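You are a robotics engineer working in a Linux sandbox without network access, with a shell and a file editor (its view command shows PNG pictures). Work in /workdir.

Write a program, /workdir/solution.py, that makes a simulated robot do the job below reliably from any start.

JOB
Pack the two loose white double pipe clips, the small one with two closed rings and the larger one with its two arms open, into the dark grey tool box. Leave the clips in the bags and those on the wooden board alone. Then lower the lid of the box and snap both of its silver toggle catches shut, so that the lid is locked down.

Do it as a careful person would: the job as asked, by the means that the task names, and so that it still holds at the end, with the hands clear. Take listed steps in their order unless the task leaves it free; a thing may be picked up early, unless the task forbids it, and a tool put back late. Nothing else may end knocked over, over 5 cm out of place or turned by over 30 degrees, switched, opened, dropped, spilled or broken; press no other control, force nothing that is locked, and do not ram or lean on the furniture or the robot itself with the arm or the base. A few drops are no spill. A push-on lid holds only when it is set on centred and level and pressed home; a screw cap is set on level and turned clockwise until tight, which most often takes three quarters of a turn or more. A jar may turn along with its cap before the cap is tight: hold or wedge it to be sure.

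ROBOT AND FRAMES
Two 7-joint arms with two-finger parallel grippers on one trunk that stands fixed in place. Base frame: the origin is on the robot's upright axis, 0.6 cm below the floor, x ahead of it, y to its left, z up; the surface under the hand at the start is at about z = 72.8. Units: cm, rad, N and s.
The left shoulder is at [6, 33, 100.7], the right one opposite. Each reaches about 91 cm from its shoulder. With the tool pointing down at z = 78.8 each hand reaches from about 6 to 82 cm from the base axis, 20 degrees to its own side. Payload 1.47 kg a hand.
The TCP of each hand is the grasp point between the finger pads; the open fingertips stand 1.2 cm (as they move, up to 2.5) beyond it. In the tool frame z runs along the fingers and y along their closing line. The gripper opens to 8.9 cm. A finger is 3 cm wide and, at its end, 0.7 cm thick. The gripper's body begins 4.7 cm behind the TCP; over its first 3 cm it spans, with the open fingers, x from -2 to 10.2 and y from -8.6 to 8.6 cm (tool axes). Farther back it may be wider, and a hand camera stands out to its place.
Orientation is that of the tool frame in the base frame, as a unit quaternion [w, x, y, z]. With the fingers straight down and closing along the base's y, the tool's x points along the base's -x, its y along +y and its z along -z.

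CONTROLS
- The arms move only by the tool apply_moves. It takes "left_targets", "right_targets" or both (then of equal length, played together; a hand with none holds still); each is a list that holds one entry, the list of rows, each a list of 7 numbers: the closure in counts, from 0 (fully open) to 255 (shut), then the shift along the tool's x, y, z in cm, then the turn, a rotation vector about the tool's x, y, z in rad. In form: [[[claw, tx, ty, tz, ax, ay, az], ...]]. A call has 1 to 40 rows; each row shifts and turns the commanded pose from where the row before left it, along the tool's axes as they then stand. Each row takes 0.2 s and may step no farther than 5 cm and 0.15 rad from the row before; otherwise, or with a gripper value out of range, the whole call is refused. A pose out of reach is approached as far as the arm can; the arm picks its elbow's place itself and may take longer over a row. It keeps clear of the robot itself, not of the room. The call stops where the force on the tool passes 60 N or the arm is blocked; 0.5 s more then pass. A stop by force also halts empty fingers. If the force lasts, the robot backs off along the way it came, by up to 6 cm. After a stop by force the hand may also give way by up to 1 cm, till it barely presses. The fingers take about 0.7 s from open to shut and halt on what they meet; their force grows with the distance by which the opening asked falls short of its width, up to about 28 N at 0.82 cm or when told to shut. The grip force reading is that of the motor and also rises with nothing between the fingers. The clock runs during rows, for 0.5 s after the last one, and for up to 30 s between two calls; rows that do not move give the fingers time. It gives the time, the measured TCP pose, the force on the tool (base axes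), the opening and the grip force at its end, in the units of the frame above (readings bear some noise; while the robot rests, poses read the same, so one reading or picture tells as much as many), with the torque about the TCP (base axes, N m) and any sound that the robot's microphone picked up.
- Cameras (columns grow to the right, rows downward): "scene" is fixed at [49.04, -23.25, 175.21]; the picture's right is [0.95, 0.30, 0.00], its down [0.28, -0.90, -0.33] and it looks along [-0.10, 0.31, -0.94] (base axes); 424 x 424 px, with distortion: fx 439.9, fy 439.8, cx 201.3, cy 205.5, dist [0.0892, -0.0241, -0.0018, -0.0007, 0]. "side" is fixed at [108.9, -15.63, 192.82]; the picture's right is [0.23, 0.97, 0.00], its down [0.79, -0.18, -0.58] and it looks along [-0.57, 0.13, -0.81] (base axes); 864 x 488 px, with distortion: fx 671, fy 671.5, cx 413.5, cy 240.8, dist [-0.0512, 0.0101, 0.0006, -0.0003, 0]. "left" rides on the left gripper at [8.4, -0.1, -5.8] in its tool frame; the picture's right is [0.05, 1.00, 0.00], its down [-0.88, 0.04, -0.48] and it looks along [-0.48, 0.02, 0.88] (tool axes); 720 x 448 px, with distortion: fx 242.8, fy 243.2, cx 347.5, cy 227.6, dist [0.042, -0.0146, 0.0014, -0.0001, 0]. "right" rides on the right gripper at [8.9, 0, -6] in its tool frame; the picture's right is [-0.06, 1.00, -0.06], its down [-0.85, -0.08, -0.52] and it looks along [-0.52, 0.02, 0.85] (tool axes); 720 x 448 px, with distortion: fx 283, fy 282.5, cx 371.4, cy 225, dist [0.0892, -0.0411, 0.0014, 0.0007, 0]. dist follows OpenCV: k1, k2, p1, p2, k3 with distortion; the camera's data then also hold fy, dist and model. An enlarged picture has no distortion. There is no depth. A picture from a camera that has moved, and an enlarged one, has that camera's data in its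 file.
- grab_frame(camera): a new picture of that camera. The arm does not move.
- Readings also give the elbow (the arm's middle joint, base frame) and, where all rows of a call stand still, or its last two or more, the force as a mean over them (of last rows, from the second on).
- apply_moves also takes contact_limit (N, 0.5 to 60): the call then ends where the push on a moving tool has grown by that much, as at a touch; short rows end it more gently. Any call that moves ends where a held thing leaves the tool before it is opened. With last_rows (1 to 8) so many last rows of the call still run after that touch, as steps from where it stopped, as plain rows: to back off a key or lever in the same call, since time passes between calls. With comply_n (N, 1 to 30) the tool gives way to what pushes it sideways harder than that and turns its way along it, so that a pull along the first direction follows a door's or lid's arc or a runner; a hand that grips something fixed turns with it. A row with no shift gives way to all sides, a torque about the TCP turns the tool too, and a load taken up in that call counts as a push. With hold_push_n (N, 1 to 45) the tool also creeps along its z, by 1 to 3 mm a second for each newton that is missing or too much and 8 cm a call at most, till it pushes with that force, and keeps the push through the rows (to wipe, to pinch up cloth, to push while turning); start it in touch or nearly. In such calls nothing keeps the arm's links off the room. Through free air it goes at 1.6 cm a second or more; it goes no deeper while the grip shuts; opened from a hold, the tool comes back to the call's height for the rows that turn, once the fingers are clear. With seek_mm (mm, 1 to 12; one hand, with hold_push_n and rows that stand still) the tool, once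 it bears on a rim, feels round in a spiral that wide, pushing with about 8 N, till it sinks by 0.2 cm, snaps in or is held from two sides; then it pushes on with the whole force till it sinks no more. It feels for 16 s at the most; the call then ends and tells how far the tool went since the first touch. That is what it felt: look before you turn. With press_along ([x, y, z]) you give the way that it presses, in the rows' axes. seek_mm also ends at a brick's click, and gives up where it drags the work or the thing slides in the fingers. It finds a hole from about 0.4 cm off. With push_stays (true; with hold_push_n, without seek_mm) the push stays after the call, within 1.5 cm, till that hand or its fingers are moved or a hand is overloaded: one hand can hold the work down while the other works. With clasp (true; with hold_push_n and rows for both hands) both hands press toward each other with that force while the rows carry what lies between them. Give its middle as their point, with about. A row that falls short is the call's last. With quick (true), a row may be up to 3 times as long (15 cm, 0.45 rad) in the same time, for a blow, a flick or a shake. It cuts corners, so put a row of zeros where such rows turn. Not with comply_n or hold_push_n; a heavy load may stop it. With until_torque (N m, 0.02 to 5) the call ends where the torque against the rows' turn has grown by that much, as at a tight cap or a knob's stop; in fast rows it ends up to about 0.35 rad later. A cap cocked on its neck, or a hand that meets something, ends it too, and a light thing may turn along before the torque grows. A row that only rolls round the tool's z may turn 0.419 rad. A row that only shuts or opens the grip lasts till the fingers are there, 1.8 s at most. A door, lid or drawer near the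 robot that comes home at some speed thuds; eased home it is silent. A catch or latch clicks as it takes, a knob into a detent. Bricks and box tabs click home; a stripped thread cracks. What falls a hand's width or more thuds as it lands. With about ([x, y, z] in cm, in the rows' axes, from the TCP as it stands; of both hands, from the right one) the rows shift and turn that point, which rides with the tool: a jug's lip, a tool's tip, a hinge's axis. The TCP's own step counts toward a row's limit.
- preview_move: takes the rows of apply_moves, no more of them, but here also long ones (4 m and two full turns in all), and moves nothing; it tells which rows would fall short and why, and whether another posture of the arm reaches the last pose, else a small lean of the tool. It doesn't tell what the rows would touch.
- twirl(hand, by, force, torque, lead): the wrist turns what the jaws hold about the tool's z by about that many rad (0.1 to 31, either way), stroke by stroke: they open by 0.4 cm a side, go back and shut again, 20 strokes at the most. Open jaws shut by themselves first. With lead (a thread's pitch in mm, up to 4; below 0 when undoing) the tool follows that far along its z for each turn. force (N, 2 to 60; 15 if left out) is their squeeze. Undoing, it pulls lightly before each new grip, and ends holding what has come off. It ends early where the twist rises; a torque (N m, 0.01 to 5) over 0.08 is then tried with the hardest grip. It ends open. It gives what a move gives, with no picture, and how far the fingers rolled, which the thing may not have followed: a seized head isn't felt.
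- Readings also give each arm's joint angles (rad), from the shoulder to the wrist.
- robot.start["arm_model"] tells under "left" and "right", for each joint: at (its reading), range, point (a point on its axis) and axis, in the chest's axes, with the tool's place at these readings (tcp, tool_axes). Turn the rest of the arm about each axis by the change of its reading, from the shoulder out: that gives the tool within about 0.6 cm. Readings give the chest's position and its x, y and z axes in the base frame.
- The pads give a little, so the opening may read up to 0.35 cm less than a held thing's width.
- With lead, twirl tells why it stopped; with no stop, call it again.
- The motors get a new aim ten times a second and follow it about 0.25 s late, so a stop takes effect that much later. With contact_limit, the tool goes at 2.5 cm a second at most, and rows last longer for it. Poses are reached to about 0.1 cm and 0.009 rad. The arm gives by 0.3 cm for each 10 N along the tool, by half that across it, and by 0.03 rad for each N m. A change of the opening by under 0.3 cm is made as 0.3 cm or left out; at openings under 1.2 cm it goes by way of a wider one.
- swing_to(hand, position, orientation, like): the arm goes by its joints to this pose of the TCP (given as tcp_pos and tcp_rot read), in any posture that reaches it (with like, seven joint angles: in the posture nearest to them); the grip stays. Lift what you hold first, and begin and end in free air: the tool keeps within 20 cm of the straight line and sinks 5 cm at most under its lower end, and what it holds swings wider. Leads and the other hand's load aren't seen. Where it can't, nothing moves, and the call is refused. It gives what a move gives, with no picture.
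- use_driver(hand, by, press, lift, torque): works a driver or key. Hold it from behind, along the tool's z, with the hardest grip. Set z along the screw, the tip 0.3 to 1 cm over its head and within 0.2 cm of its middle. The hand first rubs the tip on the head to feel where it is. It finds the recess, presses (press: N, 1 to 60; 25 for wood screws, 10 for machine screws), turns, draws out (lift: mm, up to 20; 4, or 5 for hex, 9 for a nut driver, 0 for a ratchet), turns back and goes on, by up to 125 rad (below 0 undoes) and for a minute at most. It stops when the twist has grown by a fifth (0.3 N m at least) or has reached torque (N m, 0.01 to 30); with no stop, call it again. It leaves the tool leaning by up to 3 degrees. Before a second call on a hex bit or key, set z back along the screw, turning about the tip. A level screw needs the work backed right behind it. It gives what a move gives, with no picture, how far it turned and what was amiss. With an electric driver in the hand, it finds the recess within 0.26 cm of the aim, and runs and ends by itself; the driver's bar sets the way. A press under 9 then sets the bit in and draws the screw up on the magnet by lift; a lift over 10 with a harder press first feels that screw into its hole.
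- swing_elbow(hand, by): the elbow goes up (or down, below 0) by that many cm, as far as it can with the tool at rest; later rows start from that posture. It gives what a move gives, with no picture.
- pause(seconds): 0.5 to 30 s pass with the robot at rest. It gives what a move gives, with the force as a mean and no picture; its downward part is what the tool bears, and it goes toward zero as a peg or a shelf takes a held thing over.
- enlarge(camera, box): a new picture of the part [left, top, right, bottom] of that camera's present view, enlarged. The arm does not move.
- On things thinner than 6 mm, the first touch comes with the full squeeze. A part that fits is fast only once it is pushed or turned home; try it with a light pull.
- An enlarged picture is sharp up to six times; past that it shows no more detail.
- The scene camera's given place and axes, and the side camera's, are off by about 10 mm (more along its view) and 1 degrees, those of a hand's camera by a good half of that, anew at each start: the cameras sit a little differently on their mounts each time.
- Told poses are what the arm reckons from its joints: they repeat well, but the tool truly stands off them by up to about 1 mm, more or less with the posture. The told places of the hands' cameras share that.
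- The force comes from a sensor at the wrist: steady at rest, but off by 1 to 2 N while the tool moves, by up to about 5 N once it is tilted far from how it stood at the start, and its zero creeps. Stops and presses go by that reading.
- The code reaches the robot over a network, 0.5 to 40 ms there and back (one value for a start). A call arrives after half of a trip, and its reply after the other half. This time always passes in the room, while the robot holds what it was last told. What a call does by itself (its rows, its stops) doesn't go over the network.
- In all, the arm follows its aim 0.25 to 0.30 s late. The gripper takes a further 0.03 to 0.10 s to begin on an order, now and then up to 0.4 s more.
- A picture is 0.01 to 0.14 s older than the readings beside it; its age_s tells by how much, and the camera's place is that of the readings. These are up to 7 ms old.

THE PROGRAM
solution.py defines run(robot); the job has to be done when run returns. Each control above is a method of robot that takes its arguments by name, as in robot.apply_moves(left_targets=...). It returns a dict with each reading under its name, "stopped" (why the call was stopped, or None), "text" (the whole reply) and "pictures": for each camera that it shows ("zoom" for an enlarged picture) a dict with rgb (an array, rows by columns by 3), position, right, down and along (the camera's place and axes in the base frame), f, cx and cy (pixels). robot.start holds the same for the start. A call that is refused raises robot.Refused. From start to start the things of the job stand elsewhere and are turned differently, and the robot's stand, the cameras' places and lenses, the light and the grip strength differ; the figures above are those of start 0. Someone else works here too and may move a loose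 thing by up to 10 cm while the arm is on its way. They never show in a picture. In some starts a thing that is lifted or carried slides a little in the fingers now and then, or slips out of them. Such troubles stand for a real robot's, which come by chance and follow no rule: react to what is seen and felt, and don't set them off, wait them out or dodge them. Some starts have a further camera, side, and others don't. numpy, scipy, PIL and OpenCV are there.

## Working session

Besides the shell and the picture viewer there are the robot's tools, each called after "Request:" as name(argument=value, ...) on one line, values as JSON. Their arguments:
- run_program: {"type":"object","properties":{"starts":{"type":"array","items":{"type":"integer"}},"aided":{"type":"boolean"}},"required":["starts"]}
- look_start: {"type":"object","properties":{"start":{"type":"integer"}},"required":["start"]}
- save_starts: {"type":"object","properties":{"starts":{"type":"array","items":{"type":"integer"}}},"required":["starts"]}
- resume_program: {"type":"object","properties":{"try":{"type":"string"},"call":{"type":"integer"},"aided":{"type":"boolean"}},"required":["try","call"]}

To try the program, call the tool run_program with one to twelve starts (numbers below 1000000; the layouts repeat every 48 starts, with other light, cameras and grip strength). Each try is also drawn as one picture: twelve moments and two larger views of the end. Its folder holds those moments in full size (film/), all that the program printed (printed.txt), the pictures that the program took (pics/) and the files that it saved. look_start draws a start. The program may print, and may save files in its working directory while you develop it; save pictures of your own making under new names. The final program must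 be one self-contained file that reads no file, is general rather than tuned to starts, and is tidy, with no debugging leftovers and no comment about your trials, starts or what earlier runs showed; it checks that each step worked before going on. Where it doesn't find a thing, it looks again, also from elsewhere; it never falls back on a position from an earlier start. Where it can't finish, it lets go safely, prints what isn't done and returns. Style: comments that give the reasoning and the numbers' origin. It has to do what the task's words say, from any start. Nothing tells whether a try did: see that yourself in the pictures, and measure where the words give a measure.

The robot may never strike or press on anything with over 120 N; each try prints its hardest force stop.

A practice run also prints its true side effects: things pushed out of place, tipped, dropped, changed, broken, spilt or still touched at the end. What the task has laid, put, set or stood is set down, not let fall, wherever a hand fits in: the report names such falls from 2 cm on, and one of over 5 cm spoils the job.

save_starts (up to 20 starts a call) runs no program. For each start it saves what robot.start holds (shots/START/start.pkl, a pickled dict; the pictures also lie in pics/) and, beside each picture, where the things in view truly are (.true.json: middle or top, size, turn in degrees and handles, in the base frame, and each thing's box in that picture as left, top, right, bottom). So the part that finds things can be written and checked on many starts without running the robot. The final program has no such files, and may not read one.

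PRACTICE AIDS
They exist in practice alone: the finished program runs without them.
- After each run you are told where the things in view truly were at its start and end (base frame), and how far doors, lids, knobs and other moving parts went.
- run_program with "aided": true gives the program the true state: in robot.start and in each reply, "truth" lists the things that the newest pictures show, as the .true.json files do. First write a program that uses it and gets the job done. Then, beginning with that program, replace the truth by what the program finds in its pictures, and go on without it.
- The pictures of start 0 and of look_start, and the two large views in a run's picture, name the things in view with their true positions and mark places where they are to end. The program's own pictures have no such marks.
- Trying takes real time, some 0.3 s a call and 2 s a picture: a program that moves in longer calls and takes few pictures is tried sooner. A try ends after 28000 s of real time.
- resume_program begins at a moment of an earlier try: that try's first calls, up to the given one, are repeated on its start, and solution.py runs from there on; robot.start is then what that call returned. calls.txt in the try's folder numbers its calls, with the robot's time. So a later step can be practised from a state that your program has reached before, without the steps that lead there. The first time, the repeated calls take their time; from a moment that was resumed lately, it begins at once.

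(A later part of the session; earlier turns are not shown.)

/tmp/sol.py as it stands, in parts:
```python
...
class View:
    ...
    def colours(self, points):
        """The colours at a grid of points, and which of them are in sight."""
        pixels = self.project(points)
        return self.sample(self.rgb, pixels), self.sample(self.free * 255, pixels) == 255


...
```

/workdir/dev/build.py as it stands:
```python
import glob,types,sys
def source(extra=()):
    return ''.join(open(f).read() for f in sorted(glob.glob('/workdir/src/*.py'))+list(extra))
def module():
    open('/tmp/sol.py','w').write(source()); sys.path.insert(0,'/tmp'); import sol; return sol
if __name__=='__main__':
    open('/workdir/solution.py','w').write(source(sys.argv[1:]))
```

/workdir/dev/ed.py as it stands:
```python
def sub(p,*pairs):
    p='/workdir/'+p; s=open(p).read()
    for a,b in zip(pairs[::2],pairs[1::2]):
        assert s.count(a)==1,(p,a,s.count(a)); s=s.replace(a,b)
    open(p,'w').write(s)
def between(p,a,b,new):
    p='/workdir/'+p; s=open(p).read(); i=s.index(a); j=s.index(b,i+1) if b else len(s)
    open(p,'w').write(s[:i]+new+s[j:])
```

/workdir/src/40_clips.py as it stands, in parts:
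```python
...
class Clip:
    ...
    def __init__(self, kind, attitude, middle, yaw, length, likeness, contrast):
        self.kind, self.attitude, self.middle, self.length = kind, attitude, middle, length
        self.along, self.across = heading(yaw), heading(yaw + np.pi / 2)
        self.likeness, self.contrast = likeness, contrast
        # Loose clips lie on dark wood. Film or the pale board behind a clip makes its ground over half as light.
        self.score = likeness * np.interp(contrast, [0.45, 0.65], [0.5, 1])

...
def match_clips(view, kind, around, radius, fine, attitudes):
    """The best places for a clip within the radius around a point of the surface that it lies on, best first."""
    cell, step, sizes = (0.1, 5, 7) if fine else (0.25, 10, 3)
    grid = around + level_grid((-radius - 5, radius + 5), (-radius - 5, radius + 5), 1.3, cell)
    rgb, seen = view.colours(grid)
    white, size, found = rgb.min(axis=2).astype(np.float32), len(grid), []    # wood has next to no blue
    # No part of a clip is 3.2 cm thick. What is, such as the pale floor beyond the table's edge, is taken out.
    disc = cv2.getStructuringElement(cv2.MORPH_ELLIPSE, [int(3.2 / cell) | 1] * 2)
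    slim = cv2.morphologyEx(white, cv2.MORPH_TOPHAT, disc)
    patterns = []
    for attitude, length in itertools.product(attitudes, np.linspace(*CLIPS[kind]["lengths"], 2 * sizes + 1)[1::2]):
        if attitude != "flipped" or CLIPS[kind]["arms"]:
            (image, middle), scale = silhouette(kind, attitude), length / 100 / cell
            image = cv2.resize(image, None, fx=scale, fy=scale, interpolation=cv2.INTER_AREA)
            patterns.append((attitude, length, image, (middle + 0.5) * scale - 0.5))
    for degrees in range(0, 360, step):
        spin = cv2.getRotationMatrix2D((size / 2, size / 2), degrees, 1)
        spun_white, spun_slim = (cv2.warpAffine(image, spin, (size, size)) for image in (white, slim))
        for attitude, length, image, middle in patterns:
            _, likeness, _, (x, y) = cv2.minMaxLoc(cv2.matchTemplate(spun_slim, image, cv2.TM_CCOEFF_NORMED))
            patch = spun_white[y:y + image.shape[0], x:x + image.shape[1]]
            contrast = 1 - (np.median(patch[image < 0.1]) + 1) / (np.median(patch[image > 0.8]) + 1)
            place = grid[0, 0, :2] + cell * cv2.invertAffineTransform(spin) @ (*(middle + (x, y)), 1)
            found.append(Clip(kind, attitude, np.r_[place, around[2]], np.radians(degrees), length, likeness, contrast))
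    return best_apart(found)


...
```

```bash
cd /workdir && grep -n "likeness\|contrast" dev/w_log.py dev/p_fault.py; python3 - <<'EOF'
import sys
sys.path.insert(0,'dev')
from ed import sub
sub('src/40_clips.py','''    rgb, seen = view.colours(grid)
    white, size''','''    rgb, _ = view.colours(grid)
    white, size''','''        self.likeness, self.contrast = likeness, contrast
''','')
EOF
python3 dev/build.py && python3 -c "import solution" && cat dev/w_log.py
```

```text
dev/w_log.py:40:_wrap(None,'match_clips',lambda r,v,k,c,rad,fine,*a:f'{k} {r[0].attitude} {r[0].middle} yaw {np.degrees(bearing(r[0].along)):.0f} len {r[0].length:.1f} like {r[0].likeness:.2f} con {r[0].contrast:.2f}' if fine else None)


# ======================= development wrapper (not part of the final program)
import pickle,time as _time,inspect as _inspect,traceback as _tb
_f=open('log.txt','w'); _D=[]
def log(*a): print(*a,file=_f,flush=True)
np.set_printoptions(precision=2,suppress=True,linewidth=220)
class _Proxy:
    def __init__(s,r): s.r=r; s.start=r.start; s.Refused=r.Refused; s.n=0; s.T={}; s.tr(r.start,False)
    def tr(s,rep,show=True):
        o=[]
        for t in rep.get('truth') or []:
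            k={'small double pipe clip':'S','large double pipe clip':'L','tool box':'B','tool box lid':'lid','left tool box catch':'cl','right tool box catch':'cr'}.get(t['name'])
            if not k: continue
            v=t.get('now') if k in('lid','cl','cr') else (tuple(t.get('top',t.get('centre'))[:2 if k=='B' else 3]),t.get('yaw'),t.get('tilt') or 0)
            if s.T.get(k)!=v: s.T[k]=v; o.append(f'{k}={v}'.replace('(','').replace(')','').replace(' ',''))
        return ' '.join(o)
    def __getattr__(s,name):
        def call(**kw):
            s.n+=1; who='/'.join([f.function for f in _inspect.stack(0)[1:8] if f.function not in('follow','move','go','attempt','do','run','_run','_run_code','_run_module_code','run_path','w','<genexpr>','<module>')][:3][::-1])
            try: r=getattr(s.r,name)(**kw)
            except s.r.Refused as e: log(s.n,who,'REFUSED',e); raise
            h=next((h for h in('left','right') if h+'_targets' in kw),kw.get('hand'))
            if name=='preview_move':
                if 'fall short' in r['text']: log(s.n,who,'PREVIEW',h,r['text'][:230].replace('\n',' '))
            elif h: log(s.n,f"t{r['time']:.0f}",who,h[0].upper(),len(kw.get(h+'_targets',[[]])[0]),np.array(r[h+'_tcp_pos']),'F',np.round(r[h+'_force'],1),'op',r[h+'_opening'],('STOP:'+r['stopped'].split(': ',1)[-1][:32]) if r['stopped'] else '',('HEARD:'+str(r['heard'])) if r.get('heard') else '',' | '.join(l for l in r['text'].splitlines() if any(w in l for w in ('short','reach','itself')))[:200],s.tr(r))
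            else: log(s.n,who,kw.get('camera'),s.tr(r))
            return r
        return call
def _wrap(owner,name,fmt):
    g=globals() if owner is None else None; f=g[name] if g else getattr(owner,name)
    def w(*a,**k):
        t=_time.process_time(); r=f(*a,**k); m=fmt(r,*a,**k)
        if m is not None: log('   >',name,m,f'({_time.process_time()-t:.1f}s)')
        return r
    if g: g[name]=w
    else: setattr(owner,name,w)
_bx=lambda r,*a,**k:f'{r[0].values*[1,1,57.3,1,1,57.3]} z{r[0].table:.2f} sup {r[1]:.2f}'
_wrap(None,'find_open_box',_bx); _wrap(None,'refit_box',_bx); _wrap(None,'calibrate',lambda r,*a:str(r))
_wrap(None,'match_clips',lambda r,v,k,c,rad,fine,*a:f'{k} {r[0].attitude} {r[0].middle} yaw {np.degrees(bearing(r[0].along)):.0f} len {r[0].length:.1f} like {r[0].likeness:.2f} con {r[0].contrast:.2f}' if fine else None)
_wrap(Arm,'feel',lambda r,*a,**k:str(r and round(r,2)))
_wrap(Job,'learn_table',lambda r,j,h:_bx((j.box,0)))
_wrap(Job,'approach_clip',lambda r,*a:f'w {r[1].width:.2f} cost {r[1].cost:.2f} z {r[1].holding[1][:,2]} x {r[1].holding[1][:,0]}')
_wrap(Job,'approach_catch',lambda r,j,*a:f'z {r[0].pose[1][:,2]@j.box.axes} holder {(r[2][0]-j.box.foot)@j.box.axes/j.box.length} z {r[2][1][:,2]@j.box.axes}')
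def _keep(r,j,arm,*a):
    _D.append(dict(n=j.robot.n,hand=arm.hand,rgb=cv2.imencode('.png',r.rgb)[1],free=np.packbits(r.free),f=r.f,centre=r.centre,told=r.told,error=r.camera.error.copy(),T=dict(j.robot.T),box=j.box and (j.box.values,j.box.table),who=[f.function for f in _inspect.stack(0)[2:7]]))
_wrap(Job,'picture',_keep)
_run=run; _print=print
def print(*a,**k):
    _print(*a,**k)
    if 'file' not in k: _print('## ',*a,file=_f,flush=True)
def run(robot):
    p=_Proxy(robot); log(p.T)
    try: _run(p)
    except Exception: log(_tb.format_exc()); raise
    finally: log('END',p.T,f'cpu {_time.process_time():.0f}'); pickle.dump(_D,open('views.pkl','wb'))
```

```bash
cd /workdir && sed -i 's/like {r\[0\].likeness:.2f} con {r\[0\].contrast:.2f}/score {r[0].score:.2f}/' dev/w_log.py && grep -c "development wrapper" solution.py; md5sum solution.py
```

```text
0
78fe68b9505cb93c36f092267193f85d  solution.py
```

Request:
run_program(starts=[36,37,38,39,41,42,43,44,45,46,47])

```text
start 36: the program ran to its end; ended at 189 s after 141 calls; force stops 0; side effects: none; picture: runs/033_start36/film.png
truly, at the start (base frame, cm): small double pipe clip middle [53.1, -30.7, 73.0], turned 1.0 degrees; tool box top [61.0, 14.1, 72.6], turned -84.0 degrees; large double pipe clip middle [57.8, -18.6, 73.0], turned 176.0 degrees; tool box lid middle [77.3, 15.8, 92.5], turned to 105.0 degrees (shut 0.0, open 105.0); left tool box catch middle [47.4, 23.4, 80.9], turned to 80.0 degrees (shut 0.0, open 80.0); right tool box catch middle [49.6, 2.2, 80.9], turned to 80.0 degrees (shut 0.0, open 80.0)
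truly, at the end (base frame, cm): small double pipe clip middle [53.1, -30.7, 73.0], turned 1.0 degrees; tool box top [61.0, 14.1, 72.6], turned -84.0 degrees; large double pipe clip middle [57.8, -18.6, 73.0], turned 176.0 degrees; tool box lid middle [77.3, 15.8, 92.5], turned to 105.0 degrees (shut 0.0, open 105.0); left tool box catch middle [47.4, 23.4, 80.9], turned to 80.0 degrees (shut 0.0, open 80.0); right tool box catch middle [49.6, 2.2, 80.9], turned to 80.0 degrees (shut 0.0, open 80.0)
truly, parts that move: tool box lid turns from 0 (shut) to 105 (open) degrees: 105 at the start, 105 to 105 on the way, 105 at the end; left tool box catch turns from 0 (shut) to 80 (open) degrees: 80 at the start, 80 to 80 on the way, 80 at the end; right tool box catch turns from 0 (shut) to 80 (open) degrees: 80 at the start, 80 to 80 on the way, 80 at the end; small loose clip left lid turns from 0 (shut) to 150 (open) degrees: -0 at the start, -0 to -0 on the way, -0 at the end; small loose clip right lid turns from 0 (shut) to 150 (open) degrees: -0 at the start, -0 to -0 on the way, -0 at the end; large loose clip right lid turns from 0 (shut) to 150 (open) degrees: 70 at the start, 70 to 70 on the way, 70 at the end; large clip jaw turns from -5 (shut) to 20 (open) degrees: -5 at the start, -5 to -5 on the way, -5 at the end; large clip jaw turns from -5 (shut) to 20 (open) degrees: -5 at the start, -5 to -5 on the way, -5 at the end
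Setback: the fingers did not come down on the table beside the small clip.
Setback: the fingers did not come down on the table beside the small clip.
Setback: the fingers did not come down on the table beside the small clip.
Setback: the fingers did not come down on the table beside the small clip.
Setback: the fingers did not come down on the table beside the small clip.
Setback: the fingers did not come down on the table beside the small clip.
Setback: the fingers did not come down on the table beside the small clip.
Not done: pack the small clip; pack the large clip; lower the lid; snap the first catch shut; snap the second catch shut; take the hands away.

start 37: the program ran to its end; ended at 238 s after 150 calls; force stops 0; side effects: none; picture: runs/033_start37/film.png
truly, at the start (base frame, cm): small double pipe clip middle [44.7, -28.2, 79.6], turned 125.0 degrees; tool box top [54.9, 10.3, 79.3], turned -88.0 degrees; large double pipe clip middle [45.5, -19.8, 79.7], turned 89.0 degrees; tool box lid middle [73.7, 11.1, 102.5], turned to 105.0 degrees (shut 0.0, open 105.0); left tool box catch middle [39.9, 21.8, 89.2], turned to 80.0 degrees (shut 0.0, open 80.0); right tool box catch middle [40.9, -2.4, 89.2], turned to 80.0 degrees (shut 0.0, open 80.0)
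truly, at the end (base frame, cm): small double pipe clip middle [55.8, -0.4, 80.0], turned 64.0 degrees; tool box top [54.8, 10.3, 79.3], turned -87.0 degrees; large double pipe clip middle [52.1, 10.5, 80.1], turned 153.0 degrees; tool box lid middle [54.3, 10.3, 96.4], turned to -0.0 degrees (shut 0.0, open 105.0); left tool box catch middle [42.0, 21.8, 92.2], turned to 0.0 degrees (shut 0.0, open 80.0); right tool box catch middle [43.4, -2.5, 92.2], turned to 0.0 degrees (shut 0.0, open 80.0)
truly, parts that move: tool box lid turns from 0 (shut) to 105 (open) degrees: 105 at the start, -0 to 105 on the way, -0 at the end; left tool box catch turns from 0 (shut) to 80 (open) degrees: 80 at the start, 0 to 80 on the way, 0 at the end; right tool box catch turns from 0 (shut) to 80 (open) degrees: 80 at the start, 0 to 80 on the way, 0 at the end; small loose clip left lid turns from 0 (shut) to 150 (open) degrees: -0 at the start, -0 to -0 on the way, -0 at the end; small loose clip right lid turns from 0 (shut) to 150 (open) degrees: -0 at the start, -0 to -0 on the way, -0 at the end; large loose clip left lid turns from 0 (shut) to 150 (open) degrees: 97 at the start, 97 to 97 on the way, 97 at the end; large clip jaw turns from -5 (shut) to 20 (open) degrees: -5 at the start, -5 to -5 on the way, -5 at the end; large clip jaw turns from -5 (shut) to 20 (open) degrees: -5 at the start, -5 to -5 on the way, -5 at the end
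Both clips are in the box, the lid is down and both catches have clicked shut.

start 38: the program ran to its end; ended at 269 s after 162 calls; force stops 0; side effects: none; picture: runs/033_start38/film.png
truly, at the start (base frame, cm): small double pipe clip middle [60.3, -12.3, 82.2], turned 127.0 degrees; tool box top [59.8, 21.9, 81.8], turned -85.0 degrees; large double pipe clip middle [51.5, -17.1, 82.2], turned 168.0 degrees; tool box lid middle [78.9, 23.6, 105.7], turned to 105.0 degrees (shut 0.0, open 105.0); left tool box catch middle [44.0, 32.8, 92.2], turned to 80.0 degrees (shut 0.0, open 80.0); right tool box catch middle [46.2, 8.3, 92.2], turned to 80.0 degrees (shut 0.0, open 80.0)
truly, at the end (base frame, cm): small double pipe clip middle [61.1, 11.7, 82.6], turned 64.0 degrees; tool box top [59.7, 22.3, 81.8], turned -85.0 degrees; large double pipe clip middle [57.2, 16.8, 82.7], turned -18.0 degrees; tool box lid middle [59.2, 22.3, 99.7], turned to -0.0 degrees (shut 0.0, open 105.0); left tool box catch middle [46.3, 33.4, 95.2], turned to 0.0 degrees (shut 0.0, open 80.0); right tool box catch middle [48.5, 8.9, 95.2], turned to 0.0 degrees (shut 0.0, open 80.0)
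truly, parts that move: tool box lid turns from 0 (shut) to 105 (open) degrees: 105 at the start, -0 to 105 on the way, -0 at the end; left tool box catch turns from 0 (shut) to 80 (open) degrees: 80 at the start, 0 to 80 on the way, 0 at the end; right tool box catch turns from 0 (shut) to 80 (open) degrees: 80 at the start, -0 to 80 on the way, 0 at the end; large clip jaw turns from -5 (shut) to 20 (open) degrees: -5 at the start, -5 to -5 on the way, -5 at the end; large loose clip left lid turns from 0 (shut) to 150 (open) degrees: 97 at the start, 96.9 to 97 on the way, 96.9 at the end; small loose clip right lid turns from 0 (shut) to 150 (open) degrees: -0 at the start, -0 to -0 on the way, -0 at the end; small loose clip left lid turns from 0 (shut) to 150 (open) degrees: -0 at the start, -0 to -0 on the way, -0 at the end; large loose clip right lid turns from 0 (shut) to 150 (open) degrees: 70 at the start, 70 to 70 on the way, 70 at the end
Both clips are in the box, the lid is down and both catches have clicked shut.

start 39: the program ran to its end; ended at 223 s after 53 calls; force stops 0; side effects: none; picture: runs/033_start39/film.png
truly, at the start (base frame, cm): small double pipe clip middle [40.5, -44.5, 82.3], turned 24.0 degrees; tool box top [49.4, 0.5, 82.0], turned 111.0 degrees; large double pipe clip middle [54.3, -32.7, 82.4], turned 38.0 degrees; tool box lid middle [32.6, -6.0, 104.1], turned to 105.0 degrees (shut 0.0, open 105.0); left tool box catch middle [66.5, -5.5, 91.3], turned to 80.0 degrees (shut 0.0, open 80.0); right tool box catch middle [58.1, 16.3, 91.3], turned to 80.0 degrees (shut 0.0, open 80.0)
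truly, at the end (base frame, cm): small double pipe clip middle [40.5, -44.5, 82.3], turned 24.0 degrees; tool box top [49.4, 0.5, 82.0], turned 111.0 degrees; large double pipe clip middle [54.3, -32.7, 82.4], turned 38.0 degrees; tool box lid middle [32.6, -6.0, 104.1], turned to 105.0 degrees (shut 0.0, open 105.0); left tool box catch middle [66.5, -5.5, 91.3], turned to 80.0 degrees (shut 0.0, open 80.0); right tool box catch middle [58.1, 16.3, 91.3], turned to 80.0 degrees (shut 0.0, open 80.0)
truly, parts that move: tool box lid turns from 0 (shut) to 105 (open) degrees: 105 at the start, 105 to 105 on the way, 105 at the end; left tool box catch turns from 0 (shut) to 80 (open) degrees: 80 at the start, 80 to 80 on the way, 80 at the end; right tool box catch turns from 0 (shut) to 80 (open) degrees: 80 at the start, 80 to 80 on the way, 80 at the end; small loose clip right lid turns from 0 (shut) to 150 (open) degrees: -0 at the start, -0 to -0 on the way, -0 at the end; small loose clip left lid turns from 0 (shut) to 150 (open) degrees: -0 at the start, -0 to -0 on the way, -0 at the end; large loose clip left lid turns from 0 (shut) to 150 (open) degrees: 97 at the start, 97 to 97 on the way, 97 at the end; large push-fit coupler collet slides from 0 (shut) to 1 (open) mm: -0 at the start, -0 to -0 on the way, -0 at the end; large clip jaw turns from -5 (shut) to 20 (open) degrees: -5 at the start, -5 to -5 on the way, -5 at the end
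Setback: the small clip is out of reach.
Setback: the small clip is out of reach.
Setback: the small clip is out of reach.
Setback: the small clip is out of reach.
Setback: the small clip is out of reach.
Setback: the small clip is out of reach.
Setback: the small clip is out of reach.
Not done: pack the small clip; pack the large clip; lower the lid; snap the first catch shut; snap the second catch shut; take the hands away.

start 41: the program ran to its end; ended at 241 s after 140 calls; force stops 0; side effects: none; picture: runs/033_start41/film.png
truly, at the start (base frame, cm): small double pipe clip middle [54.7, -22.1, 72.8], turned 170.0 degrees; tool box top [57.0, 11.9, 72.5], turned -86.0 degrees; large double pipe clip middle [50.1, -13.2, 72.9], turned -16.0 degrees; tool box lid middle [73.4, 13.0, 92.6], turned to 105.0 degrees (shut 0.0, open 105.0); left tool box catch middle [43.7, 21.7, 80.9], turned to 80.0 degrees (shut 0.0, open 80.0); right tool box catch middle [45.1, 0.5, 80.9], turned to 80.0 degrees (shut 0.0, open 80.0)
truly, at the end (base frame, cm): small double pipe clip middle [58.3, 2.9, 73.2], turned 65.0 degrees; tool box top [57.2, 11.9, 72.5], turned -86.0 degrees; large double pipe clip middle [53.4, 14.0, 73.2], turned 63.0 degrees; tool box lid middle [56.8, 11.8, 87.1], turned to -0.0 degrees (shut 0.0, open 105.0); left tool box catch middle [45.9, 21.8, 83.5], turned to 0.0 degrees (shut 0.0, open 80.0); right tool box catch middle [47.3, 0.5, 83.5], turned to 0.0 degrees (shut 0.0, open 80.0)
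truly, parts that move: tool box lid turns from 0 (shut) to 105 (open) degrees: 105 at the start, -0 to 105 on the way, -0 at the end; left tool box catch turns from 0 (shut) to 80 (open) degrees: 80 at the start, 0 to 80 on the way, 0 at the end; right tool box catch turns from 0 (shut) to 80 (open) degrees: 80 at the start, 0 to 80 on the way, 0 at the end; large loose clip left lid turns from 0 (shut) to 150 (open) degrees: 97 at the start, 97 to 97 on the way, 97 at the end; large loose clip right lid turns from 0 (shut) to 150 (open) degrees: 70 at the start, 70 to 70 on the way, 70 at the end; small clip jaw turns from -5 (shut) to 20 (open) degrees: -5 at the start, -5 to -5 on the way, -5 at the end; small loose clip right lid turns from 0 (shut) to 150 (open) degrees: -0 at the start, -0 to -0 on the way, -0 at the end; small loose clip left lid turns from 0 (shut) to 150 (open) degrees: -0 at the start, -0 to -0 on the way, -0 at the end
Both clips are in the box, the lid is down and both catches have clicked shut.

start 42: the program ran to its end; ended at 204 s after 140 calls; force stops 0; side effects: none; picture: runs/033_start42/film.png
truly, at the start (base frame, cm): small double pipe clip middle [50.3, -20.0, 81.4], turned -150.0 degrees; tool box top [53.8, 17.9, 81.1], turned -88.0 degrees; large double pipe clip middle [49.7, -10.7, 81.5], turned -102.0 degrees; tool box lid middle [72.8, 18.7, 103.9], turned to 105.0 degrees (shut 0.0, open 105.0); left tool box catch middle [38.6, 29.8, 90.3], turned to 80.0 degrees (shut 0.0, open 80.0); right tool box catch middle [39.7, 4.7, 90.3], turned to 80.0 degrees (shut 0.0, open 80.0)
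truly, at the end (base frame, cm): small double pipe clip middle [50.3, -20.0, 81.4], turned -150.0 degrees; tool box top [53.8, 17.9, 81.1], turned -88.0 degrees; large double pipe clip middle [49.7, -10.7, 81.5], turned -102.0 degrees; tool box lid middle [72.8, 18.7, 103.9], turned to 105.0 degrees (shut 0.0, open 105.0); left tool box catch middle [38.6, 29.8, 90.3], turned to 80.0 degrees (shut 0.0, open 80.0); right tool box catch middle [39.7, 4.7, 90.3], turned to 80.0 degrees (shut 0.0, open 80.0)
truly, parts that move: tool box lid turns from 0 (shut) to 105 (open) degrees: 105 at the start, 105 to 105 on the way, 105 at the end; left tool box catch turns from 0 (shut) to 80 (open) degrees: 80 at the start, 80 to 80 on the way, 80 at the end; right tool box catch turns from 0 (shut) to 80 (open) degrees: 80 at the start, 80 to 80 on the way, 80 at the end; large clip jaw turns from -5 (shut) to 20 (open) degrees: -5 at the start, -5 to -5 on the way, -5 at the end; large loose clip left lid turns from 0 (shut) to 150 (open) degrees: 97 at the start, 97 to 97 on the way, 97 at the end; small clip jaw turns from -5 (shut) to 20 (open) degrees: -5 at the start, -5 to -5 on the way, -5 at the end; small loose clip right lid turns from 0 (shut) to 150 (open) degrees: -0 at the start, -0 to -0 on the way, -0 at the end; small loose clip left lid turns from 0 (shut) to 150 (open) degrees: -0 at the start, -0 to -0 on the way, -0 at the end
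Setback: the fingers did not come down on the table beside the small clip.
Setback: the fingers did not come down on the table beside the small clip.
Setback: the fingers did not come down on the table beside the small clip.
Setback: the fingers did not come down on the table beside the small clip.
Setback: the fingers did not come down on the table beside the small clip.
Setback: the fingers did not come down on the table beside the small clip.
Setback: the fingers did not come down on the table beside the small clip.
Not done: pack the small clip; pack the large clip; lower the lid; snap the first catch shut; snap the second catch shut; take the hands away.

start 43: the program ran to its end; ended at 248 s after 148 calls; force stops 0; side effects: none; picture: runs/033_start43/film.png
truly, at the start (base frame, cm): small double pipe clip middle [43.8, -14.1, 71.7], turned -64.0 degrees; tool box top [51.3, 16.4, 71.4], turned -72.0 degrees; large double pipe clip middle [53.5, -25.6, 71.7], turned 179.0 degrees; tool box lid middle [66.4, 21.2, 91.2], turned to 105.0 degrees (shut 0.0, open 105.0); left tool box catch middle [36.6, 22.4, 80.1], turned to 80.0 degrees (shut 0.0, open 80.0); right tool box catch middle [42.8, 3.1, 80.1], turned to 80.0 degrees (shut 0.0, open 80.0)
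truly, at the end (base frame, cm): small double pipe clip middle [53.8, 10.9, 72.1], turned 108.0 degrees; tool box top [51.7, 16.8, 71.4], turned -73.0 degrees; large double pipe clip middle [50.4, 21.1, 72.1], turned -43.0 degrees; tool box lid middle [51.3, 16.6, 86.4], turned to -0.0 degrees (shut 0.0, open 105.0); left tool box catch middle [39.0, 23.4, 82.7], turned to 0.0 degrees (shut 0.0, open 80.0); right tool box catch middle [45.0, 4.1, 82.7], turned to 0.0 degrees (shut 0.0, open 80.0)
truly, parts that move: tool box lid turns from 0 (shut) to 105 (open) degrees: 105 at the start, -0 to 105 on the way, -0 at the end; left tool box catch turns from 0 (shut) to 80 (open) degrees: 80 at the start, 0 to 80 on the way, 0 at the end; right tool box catch turns from 0 (shut) to 80 (open) degrees: 80 at the start, 0 to 80 on the way, 0 at the end; small loose clip left lid turns from 0 (shut) to 150 (open) degrees: -0 at the start, -0 to -0 on the way, -0 at the end; small loose clip right lid turns from 0 (shut) to 150 (open) degrees: -0 at the start, -0 to -0 on the way, -0 at the end; large loose clip right lid turns from 0 (shut) to 150 (open) degrees: 70 at the start, 70 to 70 on the way, 70 at the end; large loose clip left lid turns from 0 (shut) to 150 (open) degrees: 97 at the start, 97 to 97 on the way, 97 at the end; small push-fit elbow collet slides from 0 (shut) to 1 (open) mm: -0 at the start, -0 to -0 on the way, -0 at the end
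Both clips are in the box, the lid is down and both catches have clicked shut.

start 44: the program ran to its end; ended at 250 s after 144 calls; force stops 0; side effects: none; picture: runs/033_start44/film.png
truly, at the start (base frame, cm): small double pipe clip middle [38.3, -36.5, 74.1], turned 89.0 degrees; tool box top [53.7, 0.3, 73.9], turned -87.0 degrees; large double pipe clip middle [39.4, -24.5, 74.2], turned -36.0 degrees; tool box lid middle [70.6, 1.0, 95.5], turned to 105.0 degrees (shut 0.0, open 105.0); left tool box catch middle [40.2, 10.4, 83.6], turned to 80.0 degrees (shut 0.0, open 80.0); right tool box catch middle [41.1, -11.0, 83.6], turned to 80.0 degrees (shut 0.0, open 80.0); tool box middle [53.7, 0.3, 79.8], turned -87.0 degrees
truly, at the end (base frame, cm): small double pipe clip middle [54.7, -8.9, 74.5], turned 64.0 degrees; tool box top [53.8, 0.1, 73.9], turned -87.0 degrees; large double pipe clip middle [53.9, 2.3, 74.6], turned 94.0 degrees; tool box lid middle [53.4, 0.0, 90.6], turned to -0.0 degrees (shut 0.0, open 105.0); left tool box catch middle [42.6, 10.2, 86.5], turned to 0.0 degrees (shut 0.0, open 80.0); right tool box catch middle [43.7, -11.2, 86.5], turned to 0.0 degrees (shut 0.0, open 80.0)
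truly, parts that move: tool box lid turns from 0 (shut) to 105 (open) degrees: 105 at the start, -0 to 105 on the way, -0 at the end; left tool box catch turns from 0 (shut) to 80 (open) degrees: 80 at the start, 0 to 80 on the way, 0 at the end; right tool box catch turns from 0 (shut) to 80 (open) degrees: 80 at the start, 0 to 80 on the way, 0 at the end; large loose clip left lid turns from 0 (shut) to 150 (open) degrees: 97 at the start, 97 to 97 on the way, 97 at the end; small clip jaw turns from -5 (shut) to 20 (open) degrees: -5 at the start, -5 to -5 on the way, -5 at the end; small loose clip right lid turns from 0 (shut) to 150 (open) degrees: -0 at the start, -0 to -0 on the way, -0 at the end; small loose clip left lid turns from 0 (shut) to 150 (open) degrees: -0 at the start, -0 to -0 on the way, -0 at the end; small clip jaw turns from -5 (shut) to 20 (open) degrees: -5 at the start, -5 to -5 on the way, -5 at the end
Both clips are in the box, the lid is down and both catches have clicked shut.

start 45: the program ran to its end; ended at 249 s after 135 calls; force stops 0; side effects: none; picture: runs/033_start45/film.png
truly, at the start (base frame, cm): small double pipe clip middle [47.2, -23.3, 72.9], turned 56.0 degrees; tool box top [58.8, 6.8, 72.6], turned -83.0 degrees; large double pipe clip middle [49.6, -32.7, 72.9], turned 167.0 degrees; tool box lid middle [75.7, 8.8, 93.3], turned to 105.0 degrees (shut 0.0, open 105.0); left tool box catch middle [44.5, 16.2, 81.2], turned to 80.0 degrees (shut 0.0, open 80.0); right tool box catch middle [47.2, -5.8, 81.2], turned to 80.0 degrees (shut 0.0, open 80.0)
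truly, at the end (base frame, cm): small double pipe clip middle [59.9, -2.7, 73.2], turned -114.0 degrees; tool box top [58.9, 6.7, 72.6], turned -83.0 degrees; large double pipe clip middle [58.6, 9.3, 73.3], turned -84.0 degrees; tool box lid middle [58.5, 6.6, 87.6], turned to -0.0 degrees (shut 0.0, open 105.0); left tool box catch middle [46.7, 16.4, 83.9], turned to 0.0 degrees (shut 0.0, open 80.0); right tool box catch middle [49.2, -5.6, 83.9], turned to 0.0 degrees (shut 0.0, open 80.0)
truly, parts that move: tool box lid turns from 0 (shut) to 105 (open) degrees: 105 at the start, -0 to 105 on the way, -0 at the end; left tool box catch turns from 0 (shut) to 80 (open) degrees: 80 at the start, 0 to 80 on the way, 0 at the end; right tool box catch turns from 0 (shut) to 80 (open) degrees: 80 at the start, -0 to 80 on the way, 0 at the end; small loose clip left lid turns from 0 (shut) to 150 (open) degrees: -0 at the start, -0 to -0 on the way, -0 at the end; large loose clip right lid turns from 0 (shut) to 150 (open) degrees: 70 at the start, 70 to 70 on the way, 70 at the end; small loose clip right lid turns from 0 (shut) to 150 (open) degrees: -0 at the start, -0 to -0 on the way, -0 at the end; large clip jaw turns from -5 (shut) to 20 (open) degrees: -5 at the start, -5 to -5 on the way, -5 at the end; large loose clip left lid turns from 0 (shut) to 150 (open) degrees: 97 at the start, 97 to 97 on the way, 97 at the end
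Both clips are in the box, the lid is down and both catches have clicked shut.

start 46: the program ran to its end; ended at 237 s after 142 calls; force stops 0; side effects: none; picture: runs/033_start46/film.png
truly, at the start (base frame, cm): small double pipe clip middle [43.0, -28.6, 75.3], turned -176.0 degrees; tool box top [60.3, 6.5, 74.9], turned -81.0 degrees; large double pipe clip middle [58.0, -33.0, 75.3], turned 69.0 degrees; tool box lid middle [77.1, 9.0, 96.4], turned to 105.0 degrees (shut 0.0, open 105.0); left tool box catch middle [45.9, 15.1, 84.6], turned to 80.0 degrees (shut 0.0, open 80.0); right tool box catch middle [49.1, -6.1, 84.6], turned to 80.0 degrees (shut 0.0, open 80.0)
truly, at the end (base frame, cm): small double pipe clip middle [61.6, -2.3, 75.7], turned -110.0 degrees; tool box top [60.5, 6.4, 74.9], turned -81.0 degrees; large double pipe clip middle [60.0, 8.6, 75.7], turned -81.0 degrees; tool box lid middle [60.0, 6.3, 91.5], turned to -0.0 degrees (shut 0.0, open 105.0); left tool box catch middle [48.1, 15.2, 87.4], turned to 0.0 degrees (shut 0.0, open 80.0); right tool box catch middle [51.7, -6.0, 87.4], turned to 0.0 degrees (shut 0.0, open 80.0)
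truly, parts that move: tool box lid turns from 0 (shut) to 105 (open) degrees: 105 at the start, -0 to 105 on the way, -0 at the end; left tool box catch turns from 0 (shut) to 80 (open) degrees: 80 at the start, 0 to 80 on the way, 0 at the end; right tool box catch turns from 0 (shut) to 80 (open) degrees: 80 at the start, 0 to 80 on the way, 0 at the end; small loose clip right lid turns from 0 (shut) to 150 (open) degrees: -0 at the start, -0 to -0 on the way, -0 at the end; small loose clip left lid turns from 0 (shut) to 150 (open) degrees: -0 at the start, -0 to -0 on the way, -0 at the end; large loose clip left lid turns from 0 (shut) to 150 (open) degrees: 97 at the start, 97 to 97 on the way, 97 at the end; large clip jaw turns from -5 (shut) to 20 (open) degrees: -5 at the start, -5 to -5 on the way, -5 at the end; large loose clip right lid turns from 0 (shut) to 150 (open) degrees: 70 at the start, 70 to 70 on the way, 70 at the end
Both clips are in the box, the lid is down and both catches have clicked shut.

start 47: the program ran to its end; ended at 249 s after 149 calls; force stops 0; side effects: none; picture: runs/033_start47/film.png
truly, at the start (base frame, cm): small double pipe clip middle [46.9, -33.4, 83.4], turned 121.0 degrees; tool box top [60.7, 14.4, 83.1], turned -90.0 degrees; large double pipe clip middle [51.8, -20.5, 83.5], turned -69.0 degrees; tool box lid middle [79.9, 14.3, 106.5], turned to 105.0 degrees (shut 0.0, open 105.0); left tool box catch middle [46.0, 27.1, 92.8], turned to 80.0 degrees (shut 0.0, open 80.0); right tool box catch middle [45.8, 1.9, 92.8], turned to 80.0 degrees (shut 0.0, open 80.0)
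truly, at the end (base frame, cm): small double pipe clip middle [58.3, 4.1, 83.8], turned 121.0 degrees; tool box top [60.7, 15.0, 83.1], turned -90.0 degrees; large double pipe clip middle [58.1, 15.2, 83.9], turned -27.0 degrees; tool box lid middle [60.2, 15.0, 99.9], turned to -0.0 degrees (shut 0.0, open 105.0); left tool box catch middle [48.1, 27.5, 95.7], turned to 0.0 degrees (shut 0.0, open 80.0); right tool box catch middle [48.2, 2.4, 95.7], turned to 0.0 degrees (shut 0.0, open 80.0)
truly, parts that move: tool box lid turns from 0 (shut) to 105 (open) degrees: 105 at the start, -0 to 105 on the way, -0 at the end; left tool box catch turns from 0 (shut) to 80 (open) degrees: 80 at the start, 0 to 80 on the way, 0 at the end; right tool box catch turns from 0 (shut) to 80 (open) degrees: 80 at the start, -0 to 80 on the way, 0 at the end; small loose clip right lid turns from 0 (shut) to 150 (open) degrees: -0 at the start, -0 to -0 on the way, -0 at the end; small clip jaw turns from -5 (shut) to 20 (open) degrees: -5 at the start, -5 to -5 on the way, -5 at the end; small loose clip left lid turns from 0 (shut) to 150 (open) degrees: -0 at the start, -0 to -0 on the way, -0 at the end; small clip jaw turns from -5 (shut) to 20 (open) degrees: -5 at the start, -5 to -5 on the way, -5 at the end; large clip jaw turns from -5 (shut) to 20 (open) degrees: -5 at the start, -5 to -5 on the way, -5 at the end
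Both clips are in the box, the lid is down and both catches have clicked shut.
```

```bash
cd /workdir && ls runs/033_start36 && sed -n 18,50p runs/033_start36/calls.txt | cut -c1-260; echo; sed -n 25,42p runs/033_start42/calls.txt | cut -c1-260
```

```text
calls.txt
film
film.png
pics
printed.txt
solution.py
18 28.4 s preview_move
19 30.6 s apply_moves
20 30.6 s enlarge
21 31.5 s preview_move
22 32.6 s apply_moves
23 33.6 s apply_moves
24 33.6 s enlarge
25 34.9 s apply_moves
26 35.6 s apply_moves
27 42.0 s apply_moves
28 42.7 s apply_moves
29 44.1 s apply_moves
30 44.2 s preview_move
31 46.9 s apply_moves
32 48.1 s swing_elbow
33 49.3 s apply_moves
34 49.3 s preview_move
35 51.8 s apply_moves
36 51.8 s enlarge
37 52.0 s preview_move
38 53.5 s apply_moves
39 53.5 s enlarge
40 54.5 s preview_move
41 55.6 s apply_moves
42 56.5 s apply_moves
43 56.5 s enlarge
44 57.9 s apply_moves
45 58.8 s apply_moves
46 64.9 s apply_moves
47 65.7 s apply_moves
48 67.1 s apply_moves
49 67.2 s preview_move
50 70.4 s apply_moves

25 36.1 s apply_moves
26 42.4 s apply_moves
27 43.1 s apply_moves
28 45.3 s apply_moves
29 45.3 s preview_move
30 48.5 s apply_moves
31 49.8 s swing_elbow
32 51.0 s apply_moves
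33 51.0 s preview_move
34 54.4 s apply_moves
35 54.4 s enlarge
36 54.5 s preview_move
37 56.1 s apply_moves
38 56.1 s enlarge
39 57.2 s preview_move
40 62.5 s apply_moves
41 63.6 s apply_moves
42 63.7 s enlarge
```

View /workdir/runs/033_start36/film.png

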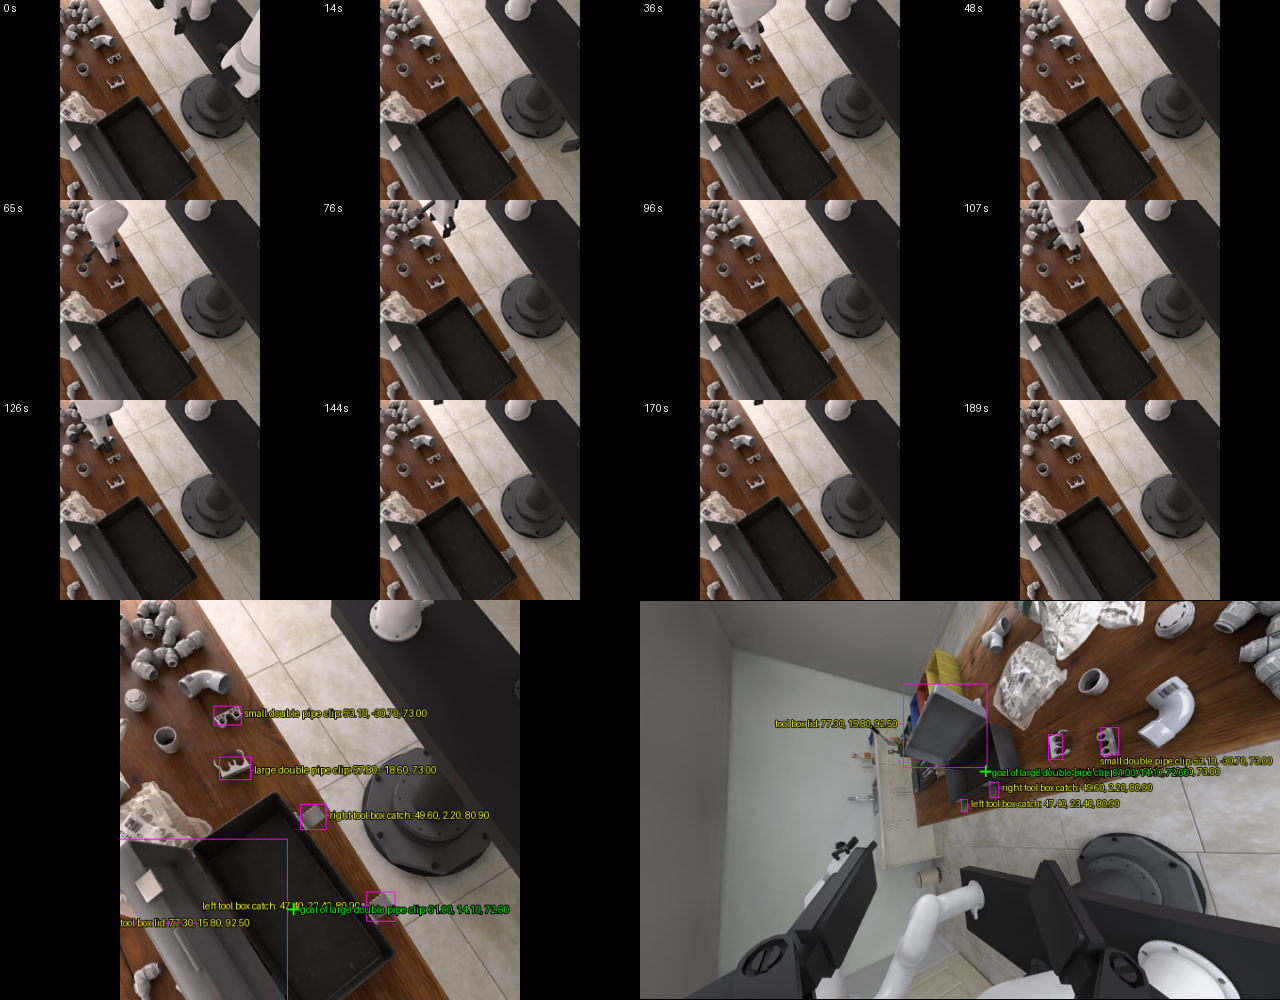

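Request:
save_starts(starts=[36,37,38,39,40,41,42,43,44,45,46,47])

```text
shots/36: start.pkl, pics/000_scene.true.json, pics/000_right.true.json, pics/000_left.true.json, pics/000_side.true.json
shots/37: start.pkl, pics/000_scene.true.json, pics/000_right.true.json, pics/000_left.true.json, pics/000_side.true.json
shots/38: start.pkl, pics/000_scene.true.json, pics/000_right.true.json, pics/000_left.true.json, pics/000_side.true.json
shots/39: start.pkl, pics/000_scene.true.json, pics/000_right.true.json, pics/000_left.true.json, pics/000_side.true.json
shots/40: start.pkl, pics/000_scene.true.json, pics/000_right.true.json, pics/000_left.true.json, pics/000_side.true.json
shots/41: start.pkl, pics/000_scene.true.json, pics/000_right.true.json, pics/000_left.true.json, pics/000_side.true.json
shots/42: start.pkl, pics/000_scene.true.json, pics/000_right.true.json, pics/000_left.true.json, pics/000_side.true.json
shots/43: start.pkl, pics/000_scene.true.json, pics/000_right.true.json, pics/000_left.true.json, pics/000_side.true.json
shots/44: start.pkl, pics/000_scene.true.json, pics/000_right.true.json, pics/000_left.true.json, pics/000_side.true.json
shots/45: start.pkl, pics/000_scene.true.json, pics/000_right.true.json, pics/000_left.true.json, pics/000_side.true.json
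shots/46: start.pkl, pics/000_scene.true.json, pics/000_right.true.json, pics/000_left.true.json, pics/000_side.true.json
shots/47: start.pkl, pics/000_scene.true.json, pics/000_right.true.json, pics/000_left.true.json, pics/000_side.true.json
```

```bash
cd /workdir && python3 dev/build.py dev/w_log.py && cat dev/lg.sh && cat dev/e_plan.py
```

```text
#!/bin/bash
# usage: lg.sh run from-pattern n
awk "/$2/{f=1} f" /workdir/runs/$1/log.txt | grep -v "picture\|approach_catch/grip\|raise_elbow" | sed "${4:-s/ [SL]=[^ ]*//g}" | sed 's/  */ /g; s/\[ /[/g; s/the force on the tool changed by/F/' | cut -c1-170 | head -$3
"""Planner only: perception and touch are stubbed by the truth."""
import sys,time,os; os.environ['OMP_NUM_THREADS']='1'; os.environ['OPENBLAS_NUM_THREADS']='1'; sys.path.insert(0,'/workdir/dev')
import numpy as np, build; S=build.module(); from fake import Fake; from ov import truebox; from summ import truth
np.set_printoptions(precision=2,suppress=True,linewidth=200)
class Any(float):
    def __sub__(s,o): return 0.
_grip=S.Arm.grip
def grip(a,o): _grip(a,max(o,getattr(a,'w',0))); return Any()
S.Arm.grip=grip
def feel(a,pose,*k): a.move(S.line(a.pose,pose)); return 0.
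S.Arm.feel=feel
for nm in ('lid_clamp','lid_pinch'):
    def mk(f,nm):
        def g(b,*a): h=f(b,*a); h.tag=nm[4:]+str(tuple(round(float(x),2) for x in a)).replace(' ',''); return h
        return g
    setattr(S,nm,mk(getattr(S,nm),nm))
def one(s,seed=None):
    r=Fake(S,s); tb=truebox(s); T=truth(s); rng=np.random.default_rng(seed); out=[]; d=np.zeros(3)
    if seed is not None: d[:2]=rng.uniform(-4,4,2); tb[:2]+=d[:2]; tb[3]+=rng.uniform(-.2,.2)+(np.pi if '-r' in sys.argv else 0)
    class J(S.Job):
        def picture(j,*a): return None
        def survey(j):
            j.aim(j.right,[np.r_[45,-38,j.start_height+8]],np.r_[55,-18,j.start_height-45]); j.aim(j.left,[np.r_[52,12,j.start_height+8]],np.r_[54,8,j.start_height-45])
            j.box=S.Box([*tb[[0,1,3,4,5]],S.LID_OPEN],tb[2]); j.table_felt=True
        def find_clip(j,k,*a):
            t=T[k+' double pipe clip']; p=np.r_[t['centre'][:2],tb[2]]+d
            while S.gap_to_blocks(np.array([[*p+S.UP,0]]),[j.box.body_block()])<4.5: p[1]-=.2
            j.c=S.Clip(k,'flat',p,np.radians(t['yaw']) if seed is None else rng.uniform(0,6.3),t['size'][0],1,1); j.look_down(p,28,11); S.match_clips=lambda v,k,c,*a:[S.Clip(k,'flat',c,S.bearing(j.c.along),6,1,1)]; return j.c,None
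        def approach_clip(j,*a):
            arm,g=super().approach_clip(*a); arm.w=g.width; out.append(f'{arm.hand[0]}{g.cost:.1f}'); return arm,g
        def pack(j,k):
            if '-k' in sys.argv: return
            super().pack(k); j.left.w=j.right.w=0
            if len(j.packed)==2: out.append('d%.0f'%np.linalg.norm(np.subtract(*j.packed.values())))
        def go(j,arm,pose,then=()):
            ok=super().go(arm,pose,then); h=sys._getframe(1).f_locals.get('hold')
            if ok and h: out.append(arm.hand[0]+'-'+h.tag)
            return ok
        def approach_catch(j,side,*a):
            r=arm,leg,p=super().approach_catch(side,*a); z=leg.path[-1][1][:,2]@j.box.axes; h=(S.backed(p,-2.5)[0]-j.box.foot)@j.box.axes/j.box.length; out.append(f'{arm.hand[0]}({z[1]:.1f},{z[0]:.1f})h{abs(h[0]):.2f},{h[1]:.1f},{np.arccos(-p[1][2,2]*.99999):.1f}'); return r
        def attempt(j,n,step,*a):
            try: step(*a)
            except S.Setback as e:
                out.append('!!'+str(e)); j.left.w=j.right.w=0; j.left.grasp=j.right.grasp=None; j.on_lid={}
                if 'lid' in step.__name__: j.box=j.box.with_lid(0)
            return True
    S.refit_box=lambda b,v,search:(b,1.); S.free_ground=lambda v,c:(lambda p:np.full(len(p),9.))
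    rd=r.rd; r.rd=lambda:dict(rd(),heard='click')
    t=time.time(); J0=S.Job; S.Job=J; S.print=lambda *a:None
    try: S.run(r)
    finally: S.Job=J0
    return f'{s} {tb[:2].round()} {np.degrees(tb[3]):.0f} '+' '.join(out)+f' T{r.t:.0f} cpu{time.time()-t:.0f}'
def job(a): return one(*a)
if __name__=='__main__':
    from multiprocessing import Pool
    L=[int(x) for x in sys.argv[1:] if x.isdigit()] or list(range(36))+[1000]
    seed=next((int(x[2:]) for x in sys.argv if x.startswith('-s')),None)
    with Pool(2) as p:
        for o in p.imap(job,[(s,None if seed is None else seed*2000+s) for s in L]):
            if '-q' not in sys.argv or '!!' in o: print(o,flush=True)
```

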